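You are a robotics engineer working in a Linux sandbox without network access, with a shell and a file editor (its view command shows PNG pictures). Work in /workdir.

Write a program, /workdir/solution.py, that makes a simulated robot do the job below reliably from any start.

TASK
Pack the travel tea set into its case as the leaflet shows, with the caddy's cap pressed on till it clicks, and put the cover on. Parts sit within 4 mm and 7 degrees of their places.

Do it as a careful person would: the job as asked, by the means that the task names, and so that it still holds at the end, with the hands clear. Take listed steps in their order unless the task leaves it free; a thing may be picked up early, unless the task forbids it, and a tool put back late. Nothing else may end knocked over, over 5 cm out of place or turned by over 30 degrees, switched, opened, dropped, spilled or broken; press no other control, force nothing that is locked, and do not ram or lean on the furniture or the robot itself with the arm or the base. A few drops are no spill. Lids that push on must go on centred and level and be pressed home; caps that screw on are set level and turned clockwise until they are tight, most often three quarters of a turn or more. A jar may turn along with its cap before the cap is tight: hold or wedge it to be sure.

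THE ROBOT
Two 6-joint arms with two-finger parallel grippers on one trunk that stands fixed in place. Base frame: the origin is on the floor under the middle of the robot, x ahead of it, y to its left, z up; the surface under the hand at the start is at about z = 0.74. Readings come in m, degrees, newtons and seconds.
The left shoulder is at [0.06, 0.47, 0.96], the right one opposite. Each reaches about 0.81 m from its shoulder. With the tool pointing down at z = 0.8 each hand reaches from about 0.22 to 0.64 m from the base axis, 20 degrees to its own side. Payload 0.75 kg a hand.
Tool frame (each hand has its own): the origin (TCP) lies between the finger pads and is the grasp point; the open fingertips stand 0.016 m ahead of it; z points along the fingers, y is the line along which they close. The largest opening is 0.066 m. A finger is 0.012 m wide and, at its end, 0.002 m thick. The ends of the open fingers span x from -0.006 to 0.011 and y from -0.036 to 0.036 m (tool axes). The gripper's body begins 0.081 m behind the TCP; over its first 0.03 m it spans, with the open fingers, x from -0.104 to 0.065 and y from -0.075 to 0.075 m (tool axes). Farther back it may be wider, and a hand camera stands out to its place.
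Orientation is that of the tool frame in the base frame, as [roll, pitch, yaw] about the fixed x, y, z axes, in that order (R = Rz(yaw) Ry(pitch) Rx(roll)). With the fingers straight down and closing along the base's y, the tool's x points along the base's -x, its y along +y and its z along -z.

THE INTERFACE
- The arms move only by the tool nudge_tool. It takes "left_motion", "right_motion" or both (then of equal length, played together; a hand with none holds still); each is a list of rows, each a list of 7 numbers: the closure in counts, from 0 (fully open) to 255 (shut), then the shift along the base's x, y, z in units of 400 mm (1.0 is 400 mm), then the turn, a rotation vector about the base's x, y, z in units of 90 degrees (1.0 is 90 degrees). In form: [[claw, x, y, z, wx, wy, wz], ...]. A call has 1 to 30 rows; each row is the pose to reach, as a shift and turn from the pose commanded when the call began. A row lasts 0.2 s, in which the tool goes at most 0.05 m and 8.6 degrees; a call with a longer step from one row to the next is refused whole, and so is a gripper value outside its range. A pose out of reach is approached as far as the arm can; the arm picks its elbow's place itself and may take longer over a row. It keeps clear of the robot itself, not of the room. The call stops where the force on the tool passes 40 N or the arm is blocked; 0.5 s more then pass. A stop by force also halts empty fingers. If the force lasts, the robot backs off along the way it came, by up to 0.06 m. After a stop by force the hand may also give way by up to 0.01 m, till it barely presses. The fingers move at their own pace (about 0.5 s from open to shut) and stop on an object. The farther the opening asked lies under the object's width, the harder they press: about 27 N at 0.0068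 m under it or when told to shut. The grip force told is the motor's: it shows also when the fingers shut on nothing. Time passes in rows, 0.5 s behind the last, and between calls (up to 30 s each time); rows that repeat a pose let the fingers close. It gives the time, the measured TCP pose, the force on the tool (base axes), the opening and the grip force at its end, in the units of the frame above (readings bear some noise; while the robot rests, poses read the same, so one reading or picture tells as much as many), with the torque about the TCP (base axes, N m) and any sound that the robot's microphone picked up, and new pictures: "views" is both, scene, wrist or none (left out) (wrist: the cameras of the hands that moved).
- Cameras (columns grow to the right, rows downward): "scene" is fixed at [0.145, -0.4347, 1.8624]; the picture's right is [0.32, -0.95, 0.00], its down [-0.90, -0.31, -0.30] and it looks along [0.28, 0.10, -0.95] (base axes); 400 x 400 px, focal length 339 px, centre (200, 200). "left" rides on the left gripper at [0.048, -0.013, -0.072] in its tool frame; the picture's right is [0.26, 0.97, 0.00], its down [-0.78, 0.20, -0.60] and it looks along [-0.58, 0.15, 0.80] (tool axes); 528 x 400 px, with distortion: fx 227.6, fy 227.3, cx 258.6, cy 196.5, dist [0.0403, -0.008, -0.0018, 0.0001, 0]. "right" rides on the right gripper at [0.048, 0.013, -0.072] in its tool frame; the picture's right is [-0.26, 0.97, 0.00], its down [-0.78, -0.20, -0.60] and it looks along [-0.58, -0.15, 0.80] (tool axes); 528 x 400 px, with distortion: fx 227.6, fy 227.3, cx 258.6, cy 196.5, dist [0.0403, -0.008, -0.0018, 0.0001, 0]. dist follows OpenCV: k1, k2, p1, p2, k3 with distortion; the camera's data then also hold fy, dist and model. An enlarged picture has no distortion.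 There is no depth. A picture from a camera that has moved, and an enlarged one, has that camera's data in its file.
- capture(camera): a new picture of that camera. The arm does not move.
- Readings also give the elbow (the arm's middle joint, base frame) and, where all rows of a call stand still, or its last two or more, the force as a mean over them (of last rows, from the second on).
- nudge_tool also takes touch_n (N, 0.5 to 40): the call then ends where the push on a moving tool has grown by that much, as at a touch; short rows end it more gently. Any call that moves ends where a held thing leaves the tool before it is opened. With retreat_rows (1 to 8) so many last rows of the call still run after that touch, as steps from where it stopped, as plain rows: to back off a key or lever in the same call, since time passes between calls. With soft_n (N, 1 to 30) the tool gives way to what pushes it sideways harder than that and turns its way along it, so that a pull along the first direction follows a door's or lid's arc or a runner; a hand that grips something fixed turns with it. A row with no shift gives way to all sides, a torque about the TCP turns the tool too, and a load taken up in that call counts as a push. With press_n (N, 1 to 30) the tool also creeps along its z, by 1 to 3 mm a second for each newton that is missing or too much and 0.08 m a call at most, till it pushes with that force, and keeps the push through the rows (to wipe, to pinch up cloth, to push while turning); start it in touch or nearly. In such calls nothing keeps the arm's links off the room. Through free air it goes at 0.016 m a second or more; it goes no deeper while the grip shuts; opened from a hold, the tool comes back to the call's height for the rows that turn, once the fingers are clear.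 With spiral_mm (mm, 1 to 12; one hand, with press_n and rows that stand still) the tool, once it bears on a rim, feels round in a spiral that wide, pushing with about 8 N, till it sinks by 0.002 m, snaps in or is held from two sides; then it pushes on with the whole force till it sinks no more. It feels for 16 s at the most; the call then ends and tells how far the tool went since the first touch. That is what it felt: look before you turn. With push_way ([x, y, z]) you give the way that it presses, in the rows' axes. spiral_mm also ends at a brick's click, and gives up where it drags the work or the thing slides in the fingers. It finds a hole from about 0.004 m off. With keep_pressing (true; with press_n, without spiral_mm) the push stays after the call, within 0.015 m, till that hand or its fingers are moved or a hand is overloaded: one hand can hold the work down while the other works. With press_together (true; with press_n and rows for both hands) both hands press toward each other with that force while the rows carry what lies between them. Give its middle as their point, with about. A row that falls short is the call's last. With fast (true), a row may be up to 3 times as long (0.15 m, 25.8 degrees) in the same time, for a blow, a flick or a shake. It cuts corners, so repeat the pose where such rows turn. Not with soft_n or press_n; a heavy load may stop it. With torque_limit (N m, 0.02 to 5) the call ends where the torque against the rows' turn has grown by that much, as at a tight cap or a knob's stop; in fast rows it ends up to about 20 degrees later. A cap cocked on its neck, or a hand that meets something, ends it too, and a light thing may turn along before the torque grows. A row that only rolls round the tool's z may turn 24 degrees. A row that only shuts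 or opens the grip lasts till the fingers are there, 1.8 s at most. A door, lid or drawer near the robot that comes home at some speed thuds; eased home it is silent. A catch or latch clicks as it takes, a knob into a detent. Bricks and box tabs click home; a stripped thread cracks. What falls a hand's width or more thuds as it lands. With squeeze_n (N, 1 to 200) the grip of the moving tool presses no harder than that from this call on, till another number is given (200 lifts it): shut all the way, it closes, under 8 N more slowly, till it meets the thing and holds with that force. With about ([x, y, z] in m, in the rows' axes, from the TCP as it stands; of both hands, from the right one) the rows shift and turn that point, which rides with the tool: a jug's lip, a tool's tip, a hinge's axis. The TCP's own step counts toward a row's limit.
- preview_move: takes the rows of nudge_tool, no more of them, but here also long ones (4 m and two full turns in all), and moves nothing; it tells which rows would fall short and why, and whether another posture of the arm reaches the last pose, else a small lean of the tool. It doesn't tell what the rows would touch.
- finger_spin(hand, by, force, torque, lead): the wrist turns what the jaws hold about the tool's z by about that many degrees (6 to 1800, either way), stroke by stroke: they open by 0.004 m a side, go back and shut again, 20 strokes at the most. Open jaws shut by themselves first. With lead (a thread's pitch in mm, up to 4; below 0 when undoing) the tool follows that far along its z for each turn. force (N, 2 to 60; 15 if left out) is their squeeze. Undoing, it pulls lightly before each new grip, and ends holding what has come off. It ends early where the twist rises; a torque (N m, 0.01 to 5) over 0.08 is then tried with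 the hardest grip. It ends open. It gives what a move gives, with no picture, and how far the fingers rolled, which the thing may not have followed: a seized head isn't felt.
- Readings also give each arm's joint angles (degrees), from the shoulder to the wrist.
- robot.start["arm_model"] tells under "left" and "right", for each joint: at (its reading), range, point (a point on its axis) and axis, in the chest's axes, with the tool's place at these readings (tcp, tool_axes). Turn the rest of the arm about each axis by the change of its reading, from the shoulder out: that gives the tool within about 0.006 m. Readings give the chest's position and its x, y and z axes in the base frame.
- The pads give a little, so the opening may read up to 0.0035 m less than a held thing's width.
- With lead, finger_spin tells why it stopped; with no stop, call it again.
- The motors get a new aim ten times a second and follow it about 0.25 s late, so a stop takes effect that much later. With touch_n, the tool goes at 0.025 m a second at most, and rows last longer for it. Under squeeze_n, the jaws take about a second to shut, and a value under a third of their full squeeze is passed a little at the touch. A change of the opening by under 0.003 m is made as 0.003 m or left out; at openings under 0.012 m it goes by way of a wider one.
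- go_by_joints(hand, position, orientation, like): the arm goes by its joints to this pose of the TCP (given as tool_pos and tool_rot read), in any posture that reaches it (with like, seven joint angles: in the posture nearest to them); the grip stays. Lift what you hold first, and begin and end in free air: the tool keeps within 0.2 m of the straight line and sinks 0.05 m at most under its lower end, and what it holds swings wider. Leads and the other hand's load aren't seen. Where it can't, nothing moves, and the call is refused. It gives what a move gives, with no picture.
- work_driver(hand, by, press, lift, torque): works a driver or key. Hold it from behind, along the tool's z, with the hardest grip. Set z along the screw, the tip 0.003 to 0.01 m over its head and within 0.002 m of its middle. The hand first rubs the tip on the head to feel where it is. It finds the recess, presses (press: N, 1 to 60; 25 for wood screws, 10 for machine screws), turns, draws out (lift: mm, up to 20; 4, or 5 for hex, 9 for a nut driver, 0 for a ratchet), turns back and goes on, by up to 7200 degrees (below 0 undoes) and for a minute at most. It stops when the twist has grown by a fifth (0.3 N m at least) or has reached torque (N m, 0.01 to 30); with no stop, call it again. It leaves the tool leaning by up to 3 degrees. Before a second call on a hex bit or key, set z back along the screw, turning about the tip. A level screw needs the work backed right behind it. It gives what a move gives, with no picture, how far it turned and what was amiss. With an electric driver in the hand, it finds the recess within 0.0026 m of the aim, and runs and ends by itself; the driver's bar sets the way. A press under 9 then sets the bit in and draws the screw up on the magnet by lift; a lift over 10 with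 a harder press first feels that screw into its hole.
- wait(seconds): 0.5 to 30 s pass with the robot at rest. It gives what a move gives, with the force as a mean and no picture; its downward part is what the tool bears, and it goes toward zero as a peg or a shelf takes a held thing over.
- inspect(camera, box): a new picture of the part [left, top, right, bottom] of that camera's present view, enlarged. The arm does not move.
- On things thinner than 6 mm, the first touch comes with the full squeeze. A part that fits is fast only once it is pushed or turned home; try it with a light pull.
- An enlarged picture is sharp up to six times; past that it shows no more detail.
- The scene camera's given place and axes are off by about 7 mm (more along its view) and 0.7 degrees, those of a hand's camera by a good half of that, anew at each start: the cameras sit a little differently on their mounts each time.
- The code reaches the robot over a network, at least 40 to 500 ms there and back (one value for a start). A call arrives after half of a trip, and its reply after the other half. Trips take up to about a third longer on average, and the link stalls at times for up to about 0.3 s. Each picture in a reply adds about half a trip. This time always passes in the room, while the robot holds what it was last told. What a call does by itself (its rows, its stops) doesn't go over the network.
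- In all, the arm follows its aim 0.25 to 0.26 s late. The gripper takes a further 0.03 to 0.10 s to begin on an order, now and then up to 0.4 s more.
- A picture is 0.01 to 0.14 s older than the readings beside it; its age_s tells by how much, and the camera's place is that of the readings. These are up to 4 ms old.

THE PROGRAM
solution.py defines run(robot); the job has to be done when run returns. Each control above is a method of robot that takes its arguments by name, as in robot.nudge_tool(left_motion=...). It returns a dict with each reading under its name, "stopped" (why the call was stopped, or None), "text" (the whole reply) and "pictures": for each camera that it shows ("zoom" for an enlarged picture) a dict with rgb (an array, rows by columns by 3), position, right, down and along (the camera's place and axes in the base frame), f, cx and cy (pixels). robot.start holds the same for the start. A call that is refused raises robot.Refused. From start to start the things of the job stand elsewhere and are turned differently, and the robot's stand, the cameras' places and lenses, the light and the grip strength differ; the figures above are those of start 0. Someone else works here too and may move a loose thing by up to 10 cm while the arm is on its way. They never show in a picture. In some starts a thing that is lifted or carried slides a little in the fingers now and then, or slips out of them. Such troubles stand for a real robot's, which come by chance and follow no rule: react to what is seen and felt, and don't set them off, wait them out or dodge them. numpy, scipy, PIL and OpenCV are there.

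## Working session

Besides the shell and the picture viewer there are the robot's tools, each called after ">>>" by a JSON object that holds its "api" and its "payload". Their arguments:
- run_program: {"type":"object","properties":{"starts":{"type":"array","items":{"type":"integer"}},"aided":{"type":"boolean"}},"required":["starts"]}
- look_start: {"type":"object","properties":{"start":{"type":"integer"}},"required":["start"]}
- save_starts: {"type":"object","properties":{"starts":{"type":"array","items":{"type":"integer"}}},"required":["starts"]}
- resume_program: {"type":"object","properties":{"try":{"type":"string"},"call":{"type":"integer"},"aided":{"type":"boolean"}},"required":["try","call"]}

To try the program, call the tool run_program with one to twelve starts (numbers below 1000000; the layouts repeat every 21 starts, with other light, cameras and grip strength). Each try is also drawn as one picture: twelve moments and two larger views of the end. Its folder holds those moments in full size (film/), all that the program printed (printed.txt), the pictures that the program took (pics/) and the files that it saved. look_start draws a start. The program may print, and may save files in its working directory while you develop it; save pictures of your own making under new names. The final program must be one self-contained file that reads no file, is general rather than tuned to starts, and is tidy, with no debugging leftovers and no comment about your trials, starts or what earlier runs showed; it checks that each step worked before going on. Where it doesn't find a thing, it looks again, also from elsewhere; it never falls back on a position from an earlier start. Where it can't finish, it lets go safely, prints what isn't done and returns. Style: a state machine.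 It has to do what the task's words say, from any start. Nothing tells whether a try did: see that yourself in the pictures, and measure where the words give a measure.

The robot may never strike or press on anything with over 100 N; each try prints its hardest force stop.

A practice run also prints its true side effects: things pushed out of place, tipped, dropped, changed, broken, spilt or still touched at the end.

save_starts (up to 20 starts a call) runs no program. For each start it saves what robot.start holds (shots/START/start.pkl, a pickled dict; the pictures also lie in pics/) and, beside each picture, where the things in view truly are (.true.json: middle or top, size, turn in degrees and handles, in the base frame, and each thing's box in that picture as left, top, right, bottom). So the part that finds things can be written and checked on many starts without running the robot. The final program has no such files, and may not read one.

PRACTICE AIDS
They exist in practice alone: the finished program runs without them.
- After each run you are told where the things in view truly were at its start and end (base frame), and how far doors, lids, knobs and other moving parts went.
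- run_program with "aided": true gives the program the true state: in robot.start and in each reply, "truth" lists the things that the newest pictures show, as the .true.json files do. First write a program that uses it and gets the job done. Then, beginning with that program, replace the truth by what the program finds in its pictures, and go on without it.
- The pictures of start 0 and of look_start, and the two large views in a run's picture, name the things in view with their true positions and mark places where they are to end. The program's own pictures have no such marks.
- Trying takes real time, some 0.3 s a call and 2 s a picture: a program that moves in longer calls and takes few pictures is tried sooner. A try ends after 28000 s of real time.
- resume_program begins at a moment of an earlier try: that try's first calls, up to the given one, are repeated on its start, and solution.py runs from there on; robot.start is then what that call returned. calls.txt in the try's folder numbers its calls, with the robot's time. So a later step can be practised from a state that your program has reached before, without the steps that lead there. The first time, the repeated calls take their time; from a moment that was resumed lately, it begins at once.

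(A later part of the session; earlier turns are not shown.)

```bash
cd /workdir; ls; wc -l src/*.py; cp sol_038.py solution.py; cat tools/fe.py
```

```text
build.py
exp
out
pics
runs
shots
sol_026.py
sol_031.py
sol_032.py
sol_038.py
sol_pretidy.py
solution.py
src
src_024
src_025
src_027
src_028
src_031
src_032
src_032_bak
src_038
src_pretidy
src_v1
start0
tools
   160 src/a_core.py
   311 src/b_shapes.py
   257 src/c_view.py
    69 src/d_map.py
   156 src/e_arm.py
   412 src/f_find.py
   269 src/g_plan.py
   431 src/h_job.py
  2065 total
# end errors from pasted truth: start cx cy yaw | name x y ...
import sys,numpy as np
from dev import *
for line in sys.stdin:
    if not line.strip(): continue
    h,*ps=[p.split() for p in line.split('|')]; C=inv(pose(turn(2,float(h[3])*DEG),[float(h[1]),float(h[2]),0])); o=h[0]; seen=set()
    for n,x,y in ps:
        p=apply(C,np.array([float(x),float(y),0]))[:2]
        if n=='cup': n=min(CUPS,key=lambda m:norm(p-SEATS[m][1][:2]))
        n=next(m for m in SEATS if m.startswith(n)); seen.add(n)
        r={'cap':'caddy','infuser':'pot','lid':'pot'}.get(n,n); o+=' %s %.1f'%(n[:3],norm(p-SEATS[r][1][:2]))
    print(o,'| not listed:',[n for n in SEATS if n not in seen])
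```

```bash
cd /workdir; cat src/f_find.py
```

```text
# ---------------------------------------------------------------- finding and tracking things

TABLE = 0.74
# Ranges of x and y in which things are looked for first.
WORKTOP = ((0.24, 0.76), (-0.45, 0.46))
AREAS = {"case": ((0.3, 0.7), (-0.5, 0.2)), "board": ((0.35, 0.65), (-0.15, 0.42)),
         "cover": ((0.3, 0.7), (-0.85, -0.25)), "basket": ((0.46, 0.66), (0.15, 0.75)),
         "leaflet": ((0.68, 0.9), (-0.5, 0.1))}
SHAPES = {"case": CASE, "board": BOARD, "cover": COVER, "basket": BASKET, "leaflet": LEAFLET, **PARTS}
ROLLS = (0, -20, 20, -42, 42)  # how the scoop may lie
UPTURNED = 145 * DEG  # the lean from which a thing is upside down
STANDING, ASKEW = spread(15, 0.15, 15, rise=0.3), spread(15, 15)


def yaws(step, span=(0, 360)):
    """Rotations about the vertical, every so many degrees."""
    return turn(2, np.arange(*span, step) * DEG)


def lattice(area, step, z, rotations=np.eye(3)[None]):
    """Poses on a grid over ranges of x and y, with each of some rotations."""
    places = np.stack(np.meshgrid(*(np.arange(*span, step) for span in area), [z]), -1).reshape(-1, 1, 3)
    return pose(rotations, places).reshape(-1, 4, 4)


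def around(point, reach):
    """Ranges of x and y round a point."""
    return [(point[k] - reach, point[k] + reach) for k in (0, 1)]


def search_area(name, misses):
    """Where to look for a thing: farther to the sides each time that it has been missed."""
    x, (right, left) = AREAS.get(name, WORKTOP)
    return x, (right - 0.2 * misses, left + 0.2 * misses)


def peaks(shots, patches, poses, count, apart, others=()):
    """The poses that agree best with the shots' colours and lie well apart, each nudged to its best."""
    score, result = likeness(shots, patches, poses), []
    step = spread(0.12 * apart / MM, 0.0, 4.0, 0.0)
    while len(result) < count and score.max(initial=0) > 0.1:
        T = poses[score.argmax()]
        score[norm(poses[:, :2, 3] - T[:2, 3], axis=1) < apart] = 0
        trials = pose(None, T[:3, 3]) @ exp6(Fit.DRAWS[::8] * step) @ pose(T[:3, :3])
        fine = likeness(shots, patches, trials, others)
        result.append((fine.max(), trials[fine.argmax()]))
    return sorted(result, key=lambda entry: -entry[0])


def viewers(shots, shape, T, count):
    """Up to so many of the shots that show a shape best."""
    points = apply(T, shape.points[::max(1, len(shape.points) // 40)])
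    merit = [shot.shows(points).mean() / norm(shot.camera[:3, 3] - points.mean(0)) for shot in shots]
    return [shots[i] for i in np.argsort(merit)[::-1][:count] if merit[i] > 0.3]


def mirroring(R):
    """The cap's patches when it is tipped over by a rotation. It is light wherever it faces up;
    elsewhere it mirrors the ground, or is dark inside."""
    light, rest = [], []
    for points, normals, paints in (band(22.7, 7, 1, 0, *MIRRORED, count=32), band(21.4, 0, 0, -1, *MIRRORED),
                                    band(11, 0, 0, -1, "dark tin"), band(12, 16, 0, 1, *MIRRORED)):
        rise = normals @ R[2]
        light.append((points[rise > 0.45], normals[rise > 0.45], ("dull tin",)))
        rest.append((points[np.abs(rise) < 0.3], normals[np.abs(rise) < 0.3], paints))
    return [patch for patch in light + rest if len(patch[0])]


def toppled(shape, R):
    """How a part rests when tipped over by a rotation: its pose over the origin, and its patches."""
    rest = pose(R, np.r_[-(R @ shape.middle)[:2], -(shape.points @ R[2]).min()])
    ring = circle(1.0, 0.0, 20)[:, :3] / MM
    reach = (apply(rest, shape.points) @ ring.T).max(0)[:, None] + 8 * MM
    if shape is PARTS["cap"]:
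        patches = mirroring(R)
    elif shape.round:
        patches = [(points, normals, (paints[0] + " lit",)) for points, normals, paints in shape.patches[-2::-1]]
    else:
        patches = [(points, normals @ R, paints) for points, normals, paints in shape.patches[:-1]]
    return rest, patches + shape.sole + [(apply(inv(rest), reach * ring), unit(ring + 0.3 * UP) @ R, GROUND)]


def overturned(shape, T, by=0.0):
    """The pose in which a thing is in the same place, or a little along its axis, but the other way up."""
    return T @ pose(turn(0, np.pi), (shape.height + by) * UP)


def end_for_end(shape, T):
    """Where a round thing lies on its side, the poses in which it lies there the other way round."""
    lying = shape.round and abs(lean(T) - 90 * DEG) < 22 * DEG
    return [overturned(shape, T, by * MM) for by in (0, -10, 10) if lying]


def other_way_up(shot, T):
    """Whether a shot shows the cap to be the other way up than at a pose. Its outline does not tell,
    but in its mouth the far wall is much darker than the rim and the floor."""
    from_below = apply(inv(T), shot.camera[:3, 3])[2] < 0
    T = T if from_below else overturned(SHAPES["cap"], T)
    eye = unit(apply(inv(T), shot.camera[:3, 3]))
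    arc = turn(2, np.arctan2(-eye[1], -eye[0]) + np.linspace(-50, 50, 15) * DEG)
    points = apply(T, np.stack([arc @ [r, 0, z] for r, z in ((20.4, 7), (21.4, 0), (3, 0))]) * MM)
    wall, rim, floor = read(shot.colour, shot.pixels(apply(inv(shot.camera), points)))[..., 0]
    plain = eye[2] < -0.45 and abs(T[2, 2]) > 0.85 and shot.shows(points).mean() > 0.85
    return plain and from_below != (np.median((rim + floor) / 2 - wall) > 0.3)


def lowest(shape, T):
    """The height of a shape's lowest point."""
    return apply(T, shape.points)[:, 2].min()


def foot(shape, T):
    """The height of the highest point of a shape's foot."""
    return T[2, 3] + norm(T[2, :2] * shape.corners[-1, :2])


def pinched(name, grip):
    """A grip (the tool's pose in a thing's frame) once the fingers have centred and squared the thing."""
    T = inv(grip)
    if not SHAPES[name].round:
        T = pose(turn(2, np.arctan(T[0, 1] / T[1, 1]))) @ T
    return inv(shifted(T, [0.0, -apply(T, apply(grip, TIP * MM * UP) * [1, 0, 1])[1], 0.0]))


def in_hand(shot, name, grip, others, floor):
    """A fit of a held thing, and whether it has slid from a grip: it can only do so between the pads,
    and no lower than a floor."""
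    shape, start = SHAPES[name], shot.tool @ inv(grip)
    pads = shot.tool @ pose(None, (PAD_X * MM, 0.0, 0.012))
    firm = Fit([shot], shape, start, np.r_[1.2 * MM, 0.4 * MM, 1.2 * MM, 1.2 * DEG, 1.5 * DEG, 0.5 * DEG], others, pads)
    best, loose = firm, np.r_[3 * MM, 0.5 * MM, 3 * MM, 3 * DEG, 5 * DEG, 0.5 * DEG]
    for angle, slide in itertools.product((0, -10, 10, -22, 22), (0, 6, 12, 19, 26)):
        if best.support < 0.85 or not (slide or angle):
            slid = pads @ pose(turn(1, angle * DEG), -slide * MM * pads[2, :3] * [1, 0, 1]) @ inv(pads) @ start
            fit = Fit([shot], shape, slid, loose, others, pads)
            held = shape.gap(apply(inv(fit.T) @ pads, 5 * MM * UP)) < 2 * MM
            if fit.merit > best.merit and held and lowest(shape, fit.T) > floor - 6 * MM:
                best = fit
    return (best, True) if best.merit > firm.merit + 0.06 and best.support > 0.7 else (firm, False)


class Scene:
    """The bodies in the room, kept up to date from every picture. packed holds the places of the things
    in the case, lost names what has to be looked for, strays what did not fit in the last shot,
    and edge is the x at which the table begins."""

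    def __init__(self, arms):
        self.map, self.shapes, self.bodies, self.packed = Map(arms), dict(SHAPES), {}, {}
        self.lost, self.strays, self.edge = set(), set(), None

    def others(self, *names):
        """The bodies whose places are known, but for those named. With the case goes what is in it."""
        gone = self.lost.union(names)
        gone.update(self.packed if "case" in gone else ())
        return [body for name, body in self.bodies.items() if name not in gone]

    def seat(self, name):
        """The pose in which a thing belongs. What nests in the pot has play, and uses it to keep over the pocket."""
        parent, place, _ = SEATS[name]
        T = levelled(self.bodies[parent].T) @ pose(None, np.array(place) * MM)
        return shifted(T, capped((self.seat("pot") - T)[:3, 3] * [1, 1, 0], 1.3 * MM)) if name in NESTED else T

    def awaited(self, name):
        """Whether a thing has a seat that is ready for it."""
        return name in SEATS and SEATS[name][0] in ("case", *self.packed) and "case" in self.bodies

    def seated(self, name, tries):
        """Whether a thing is down in its seat. It cannot sit too deep, however it may look.
        What has play has to sit near the middle, above all in the first tries; the cover centres itself."""
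        body, off = self.bodies[name], inv(self.seat(name)) @ self.bodies[name].T
        miss = body.middle - self.seat("pot" if name in NESTED else name)[:3, 3]
        limit = min(2.4 + 0.2 * tries, 3.8) if name in NESTED else 3.8 if name in PARTS else 9
        return norm(miss[:2]) < limit * MM and foot(body.shape, off) < 3.8 * MM and lean(off) < 6 * DEG

    def pack(self, name):
        """From now on a thing rides with the case, upright and within the play of its seat."""
        body, seat = self.bodies[name], self.seat(name)
        miss = (apply(body.T, body.shape.height * UP) - seat[:3, 3]) * [1, 1, 0]
        T = pose(levelled(body.T)[:3, :3], seat[:3, 3] + capped(miss, (2.4 if name in NESTED else 1.4) * MM))
        self.packed[name] = inv(levelled(self.bodies["case"].T)) @ T
        self.shapes["case"] = self.bodies["case"].shape = filled(self.packed)
        self.carry_along()

    def level(self, points):
        """The height of the table, the board or the case at some places."""
        level = np.full(points.shape[:-1], TABLE)
        for body in self.others(*PARTS, "cover", "basket", "leaflet"):
            level[body.gap(points * [1, 1, 0] + (TABLE + 4 * MM) * UP) < 0] = TABLE + body.shape.height
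        return level

    def flat(self, name, T):
        """The pose in which a thing would stand upright at a pose's place. An upturned cap stays so."""
        if name == "cap" and lean(T) > UPTURNED:
            return overturned(SHAPES[name], self.flat(name, overturned(SHAPES[name], T)))
        place = apply(T, SHAPES[name].middle)
        place[2] = self.level(place) if name in PARTS else TABLE
        if self.awaited(name) and norm(place[:2] - self.seat(name)[:2, 3]) < 5 * MM:
            place[2] = self.seat(name)[2, 3]
        return pose(levelled(T)[:3, :3] if SHAPES[name].round else turn(2, heading(T)), place)

    def put(self, name, T, sigma=ASKEW):
        """Take a body to be at a pose, whatever was known of it."""
        body = self.bodies.setdefault(name, Body(name, self.shapes[name], T))
        body.T = T
        self.map.assume(body, sigma)
        self.lost.discard(name)

    def enter(self, name, T):
        """Put a body flat on the ground if it nearly is so, and else as it is."""
        flat = self.flat(name, T)
        if lean(inv(flat) @ T) < 6 * DEG and abs(flat[2, 3] - T[2, 3]) < 3.5 * MM:
            self.put(name, flat, STANDING)
        else:
            self.put(name, T)
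        self.carry_along()

    def carry_along(self):
        """Keep what is packed in its place in the case."""
        for name, place in self.packed.items():
            self.put(name, self.bodies["case"].T @ place, spread(1.0, 0.3, 5, rise=0.5))

    def sightings(self, shots, sigma, names):
        """Fit the named bodies in each shot, near where they are taken to be."""
        result = []
        for name in names:
            body = self.bodies[name]
            for shot in viewers(shots, body.shape, body.T, 6 if name in PARTS else len(shots)):
                fit = Fit([shot], body.shape, body.T, sigma, self.others(name))
                if fit.support > 0.55 and fit.count > 30:
                    result.append(sighting(shot, body, fit))
        return result

    def find_cameras(self, shots):
        """Find how each camera sits on its hand, from the fingers' edges."""
        found = []
        for shot in shots:
            fit = max((Fit([shot], shot.fingers, shot.camera @ inv(mount), spread(6, 0.45))
                       for mount in (shot.arm.mount, shot.arm.given_mount)), key=lambda fit: fit.support)
            if fit.support > 0.75:
                fit.information *= 0.2
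                found.append(sighting(shot, None, fit))
                self.map.solve(found)
        self.map.solve(found, keep=True)
        for shot in shots:
            shot.mask_fingers()

    def find_landmark(self, shots, name, area, twin):
        """Find the case or the board while the arms' readings are still some degrees off.
        Its twin is the turn after which it looks much the same."""
        shape, options = SHAPES[name], []
        for _, found in peaks(shots, shape.patches, lattice(area, 0.025, TABLE, yaws(12)), 1, 0.08):
            for T in (found, found @ pose(turn(2, twin))):
                fits = []
                near = lattice(around(T[:3, 3], 0.045), 0.013, TABLE, T[:3, :3] @ yaws(6, (-12, 13)))
                for shot in viewers(shots, shape, T, 8):
                    for _, start in peaks([shot], shape.patches, near, 1, 0.05):
                        rough = Fit([shot], shape, start, spread(8, 3.5, rise=15))
                        fit = Fit([shot], shape, rough.T, spread(4, 2, rise=8))
                        if fit.support > 0.6 and fit.count > 60:
                            fits.append((shot, fit))
                options.append((sum(fit.count * (fit.support - 0.5) for _, fit in fits), T, fits))
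        _, T, fits = max(options, key=lambda option: option[0], default=(0, None, []))
        if fits:
            self.enter(name, T)
        return [sighting(shot, self.bodies[name], fit) for shot, fit in fits]

    def find_edge(self, shots):
        """Find the nearest line across the worktop along which the table shows."""
        lines = pose(None, [(x, 0.0, TABLE) for x in np.arange(0.15, 0.45, 0.004)])
        share = agreement(shots, spots([(0, y, 0) for y in range(-500, 300, 20)], "table"), lines, self.others(), 0.0)
        self.edge = lines[np.argmax(share >= 0.5 * share.max()), 0, 3]

    def judge(self, shots, name, T):
        """A thing's pose near a guess, with a score from its edges and colours.
        It is taken to stand flat unless a tilted pose fits clearly better."""
        shape, others = self.shapes[name], self.others(name)
        shots, tipped = viewers(shots, shape, T, 5), shape.round and lean(T) > 35 * DEG
        patches = toppled(shape, T[:3, :3])[1] if tipped else shape.patches

        def rated(start, sigma, trust, patches=patches):
            fit = Fit(shots, shape, start, sigma, others)
            sound = fit.support > 0.5 and lowest(shape, fit.T) > TABLE - 7 * MM
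            merit = trust * fit.support * sound * likeness(shots, patches, fit.T[None], others)[0]
            return merit, fit.support, fit.T

        if not shape.outlines and not len(shape.edges):
            return likeness(shots, patches, T[None], others)[0], T
        flat, standing = self.flat(name, T), spread(15 if name == "basket" else 5, 0.3, 6, rise=0.7)
        options = [rated(T, spread(6, 9), 0.87) if tipped else rated(flat, standing, 1.0)]
        if name == "scoop" and options[0][1] < 0.85:
            for roll in (*ROLLS, 180):
                rest, rolled = toppled(shape, turn(0, roll * DEG))
                options.append(rated(flat @ rest, spread(3, 3, 5, rise=2), 0.9 - abs(roll) / 1500, rolled))
        elif shape.round and (tipped or options[0][1] < 0.8):
            middle = pose(None, shape.middle)
            for draws in Fit.DRAWS.reshape(-1, 4, 6).swapaxes(0, 1):
                trials = T @ middle @ exp6(draws * spread(4, 12, 4)) @ inv(middle)
                options.append(rated(trials[likeness(shots, patches, trials).argmax()], spread(2.5, 6), 0.87))
            options.append(rated(max(options, key=lambda option: option[0])[2], spread(1.5, 4), 0.87))
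        elif name == "cover" and options[0][1] < 0.75:
            for start in [T] + [flat @ toppled(shape, R @ turn(0, 12 * DEG) @ R.T)[0] for R in yaws(45)]:
                propped = rated(Fit(shots, shape, start, spread(15, 6), others).T, spread(5, 2), 0.87)
                options += [propped] * (propped[1] > 0.72)
        return max(options, key=lambda option: option[0])[::2]

    def candidates(self, shots, name, area, tilt):
        """Likely poses of a thing within an area, standing or tipped over, each with its score."""
        shape, result = self.shapes[name], []
        rest, patches = toppled(shape, turn(0, tilt)) if tilt else (np.eye(4), shape.patches)
        if name in PARTS:
            rotations = yaws(360) if shape.round and tilt in (0, np.pi) else yaws(20 if shape.round else 12)
            poses, apart = lattice(area, 0.01 if tilt else 0.007, TABLE + 4 * MM, rotations), 0.03
            if name in self.bodies:
                poses[:, 2, 3] = np.maximum(self.level(poses[:, :3, 3]), poses[:, 2, 3])
            for body in self.others(name, "board"):
                poses = poses[body.gap(poses[:, :3, 3] + 10 * MM * UP) > (20 if body.name == "leaflet" else 6) * MM]
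        else:
            poses, apart = lattice(area, 0.02, TABLE, yaws(10)), 0.06
        for score, T in peaks(shots, patches, poses @ rest, 8 if tilt else 4, apart, self.others(name)):
            if score > max([0.25] + [entry[0] for entry in result]):
                result += [(*self.judge(shots, name, guess), name) for guess in [T] + end_for_end(shape, T)[:1]]
        return result

    def find(self, shots, names, area):
        """Look for things where they were or belong, and then all over an area, standing and lying."""
        names, found = list(names), []
        self.lost.update(names)
        for name in filter(self.bodies.get, names):
            last = self.bodies[name].T
            guesses = [last] + ([pose(levelled(last)[:3, :3], self.seat(name)[:3, 3])] if self.awaited(name) else [])
            found += [(*self.judge(shots, name, T), name) for T in guesses]
        for tilts, needed in (((), 0.6), ((0,), 0.42), ((55,), 0.42), ((90, 180), 0.3)):
            found += [entry for name in names for tilt in tilts if not tilt or SHAPES[name].round and len(shots) > 1
                      for entry in self.candidates(shots, name, area, tilt * DEG)]
            for score, T, name in sorted(found, key=lambda entry: -entry[0]):
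                middle, rivals = apply(T, SHAPES[name].middle), self.others("board", "case", *self.packed)
                if name in names and score > needed and all(body.gap(middle) > 4 * MM for body in rivals):
                    self.enter(name, T)
                    names.remove(name)

    def survey(self, shots, misses):
        """Calibrate the arms on the case and the board, and find everything else."""
        self.find_cameras(shots)
        self.map.solve([entry for name, twin in (("case", np.pi), ("board", np.pi / 2))
                        for entry in self.find_landmark(shots, name, search_area(name, misses), twin)])
        if "case" not in self.bodies:
            return
        for sigma in (spread(6, 1.5), spread(3, 1.0)):
            self.map.solve(self.sightings(shots, sigma, list(self.bodies)))
        for name in ("cover", "basket", "leaflet"):
            self.find(shots, [name], search_area(name, misses))
        self.find(shots, PARTS, WORKTOP)
        for sigma, keep in ((spread(2.5, 1.5), False), (spread(1.5, 1.0), True)):
            self.map.solve(self.sightings(shots, sigma, [body.name for body in self.others("basket", "leaflet")]), keep)
        self.find_edge(shots)

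    def track(self, shot, body, loose):
        """A body's fit in a shot. A loose part may have been nudged or tilted, the scoop may lie rolled,
        and the cap the other way up."""
        shape, others, flat = body.shape, self.others(body.name), self.flat(body.name, body.T)
        firm = Fit([shot], shape, body.T, spread(2.0, 0.8), others, shot.tool)
        starts, standing = [], spread(2.5, 0.5, 2.5, rise=1.2)
        if loose:
            starts += [(flat, standing)] + [(T, spread(4, 4)) for T in [body.T] + end_for_end(shape, body.T)]
        if loose and body.name == "scoop":
            starts += [(flat @ pose(None, (0, aside * MM, 0)), standing) for aside in (-3, 3)]
            starts += [(flat @ toppled(shape, turn(0, roll * DEG))[0], spread(4, 4)) for roll in ROLLS[1:]]
        best = max([firm] + [Fit([shot], shape, T, sigma, others) for T, sigma in starts],
                   key=lambda fit: fit.merit - 0.03 * (lean(inv(flat) @ fit.T) > 6.5 * DEG) + 0.02 * (fit is firm))
        if best.support > 0.7 and norm(best.T[:3, 2] - body.T[:3, 2]) > 6.5 * DEG:
            self.enter(body.name, best.T)
        if loose and body.name == "cap" and best.support > 0.65 and other_way_up(shot, best.T):
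            self.enter(body.name, self.flat(body.name, overturned(shape, best.T)))
            return self.track(shot, body, False)
        return best

    def shown(self, shot, name, T):
        """How well a thing's own colours show at a pose."""
        shape = self.shapes[name]
        patches = toppled(shape, T[:3, :3])[1] if shape.round and lean(T) > 35 * DEG else shape.patches
        return likeness([shot], patches[:-1], T[None], self.others(name))[0]

    def observe(self, shot, held, focus):
        """Bring the map and the arm's calibration up to date with a shot, and return the fits made.
        The body in focus may have been nudged; any other that plainly is not where it should be is lost."""
        seen, fits, self.strays = [], {}, set()
        for body in self.others("basket", "leaflet", held, *(set(self.packed) - {focus})):
            if norm(body.middle - shot.camera[:3, 3]) < 0.3 + body.shape.size:
                fit = self.track(shot, body, body.name == focus and focus in PARTS and focus not in self.packed)
                if fit.count <= 30:
                    continue
                entry, error = sighting(shot, body, fit), log6(inv(fit.T) @ body.T)
                moved = error @ inv(inv(entry[3]) + np.diag(spread(1.5, 2.0) ** 2)) @ error > 9
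                doubtful = fit.support < 0.8 and body.name in PARTS
                if fit.support < 0.5 or (doubtful and self.shown(shot, body.name, fit.T) < 0.17):
                    self.strays.add(body.name)
                elif fit.support > 0.58 + 3 / fit.count and (body.name == focus or not moved or fit.merit > 0.72):
                    seen.append(entry)
                    fits[body.name] = fit
                    if moved or body.name == focus:
                        self.map.loosen(body, spread(5, 0.0, 3, rise=0.0) if moved else spread(1.0, 0.0, 0.4, rise=0.0))
        self.map.solve(seen, keep=True)
        shot.arm.play = shot.play
        if focus in self.packed and focus in fits:
            self.pack(focus)
        self.carry_along()
        for name in self.strays.difference(("case", "board"), self.packed):
            if self.shown(shot, name, self.bodies[name].T) < 0.2:
                self.lost.add(name)
        return fits
```

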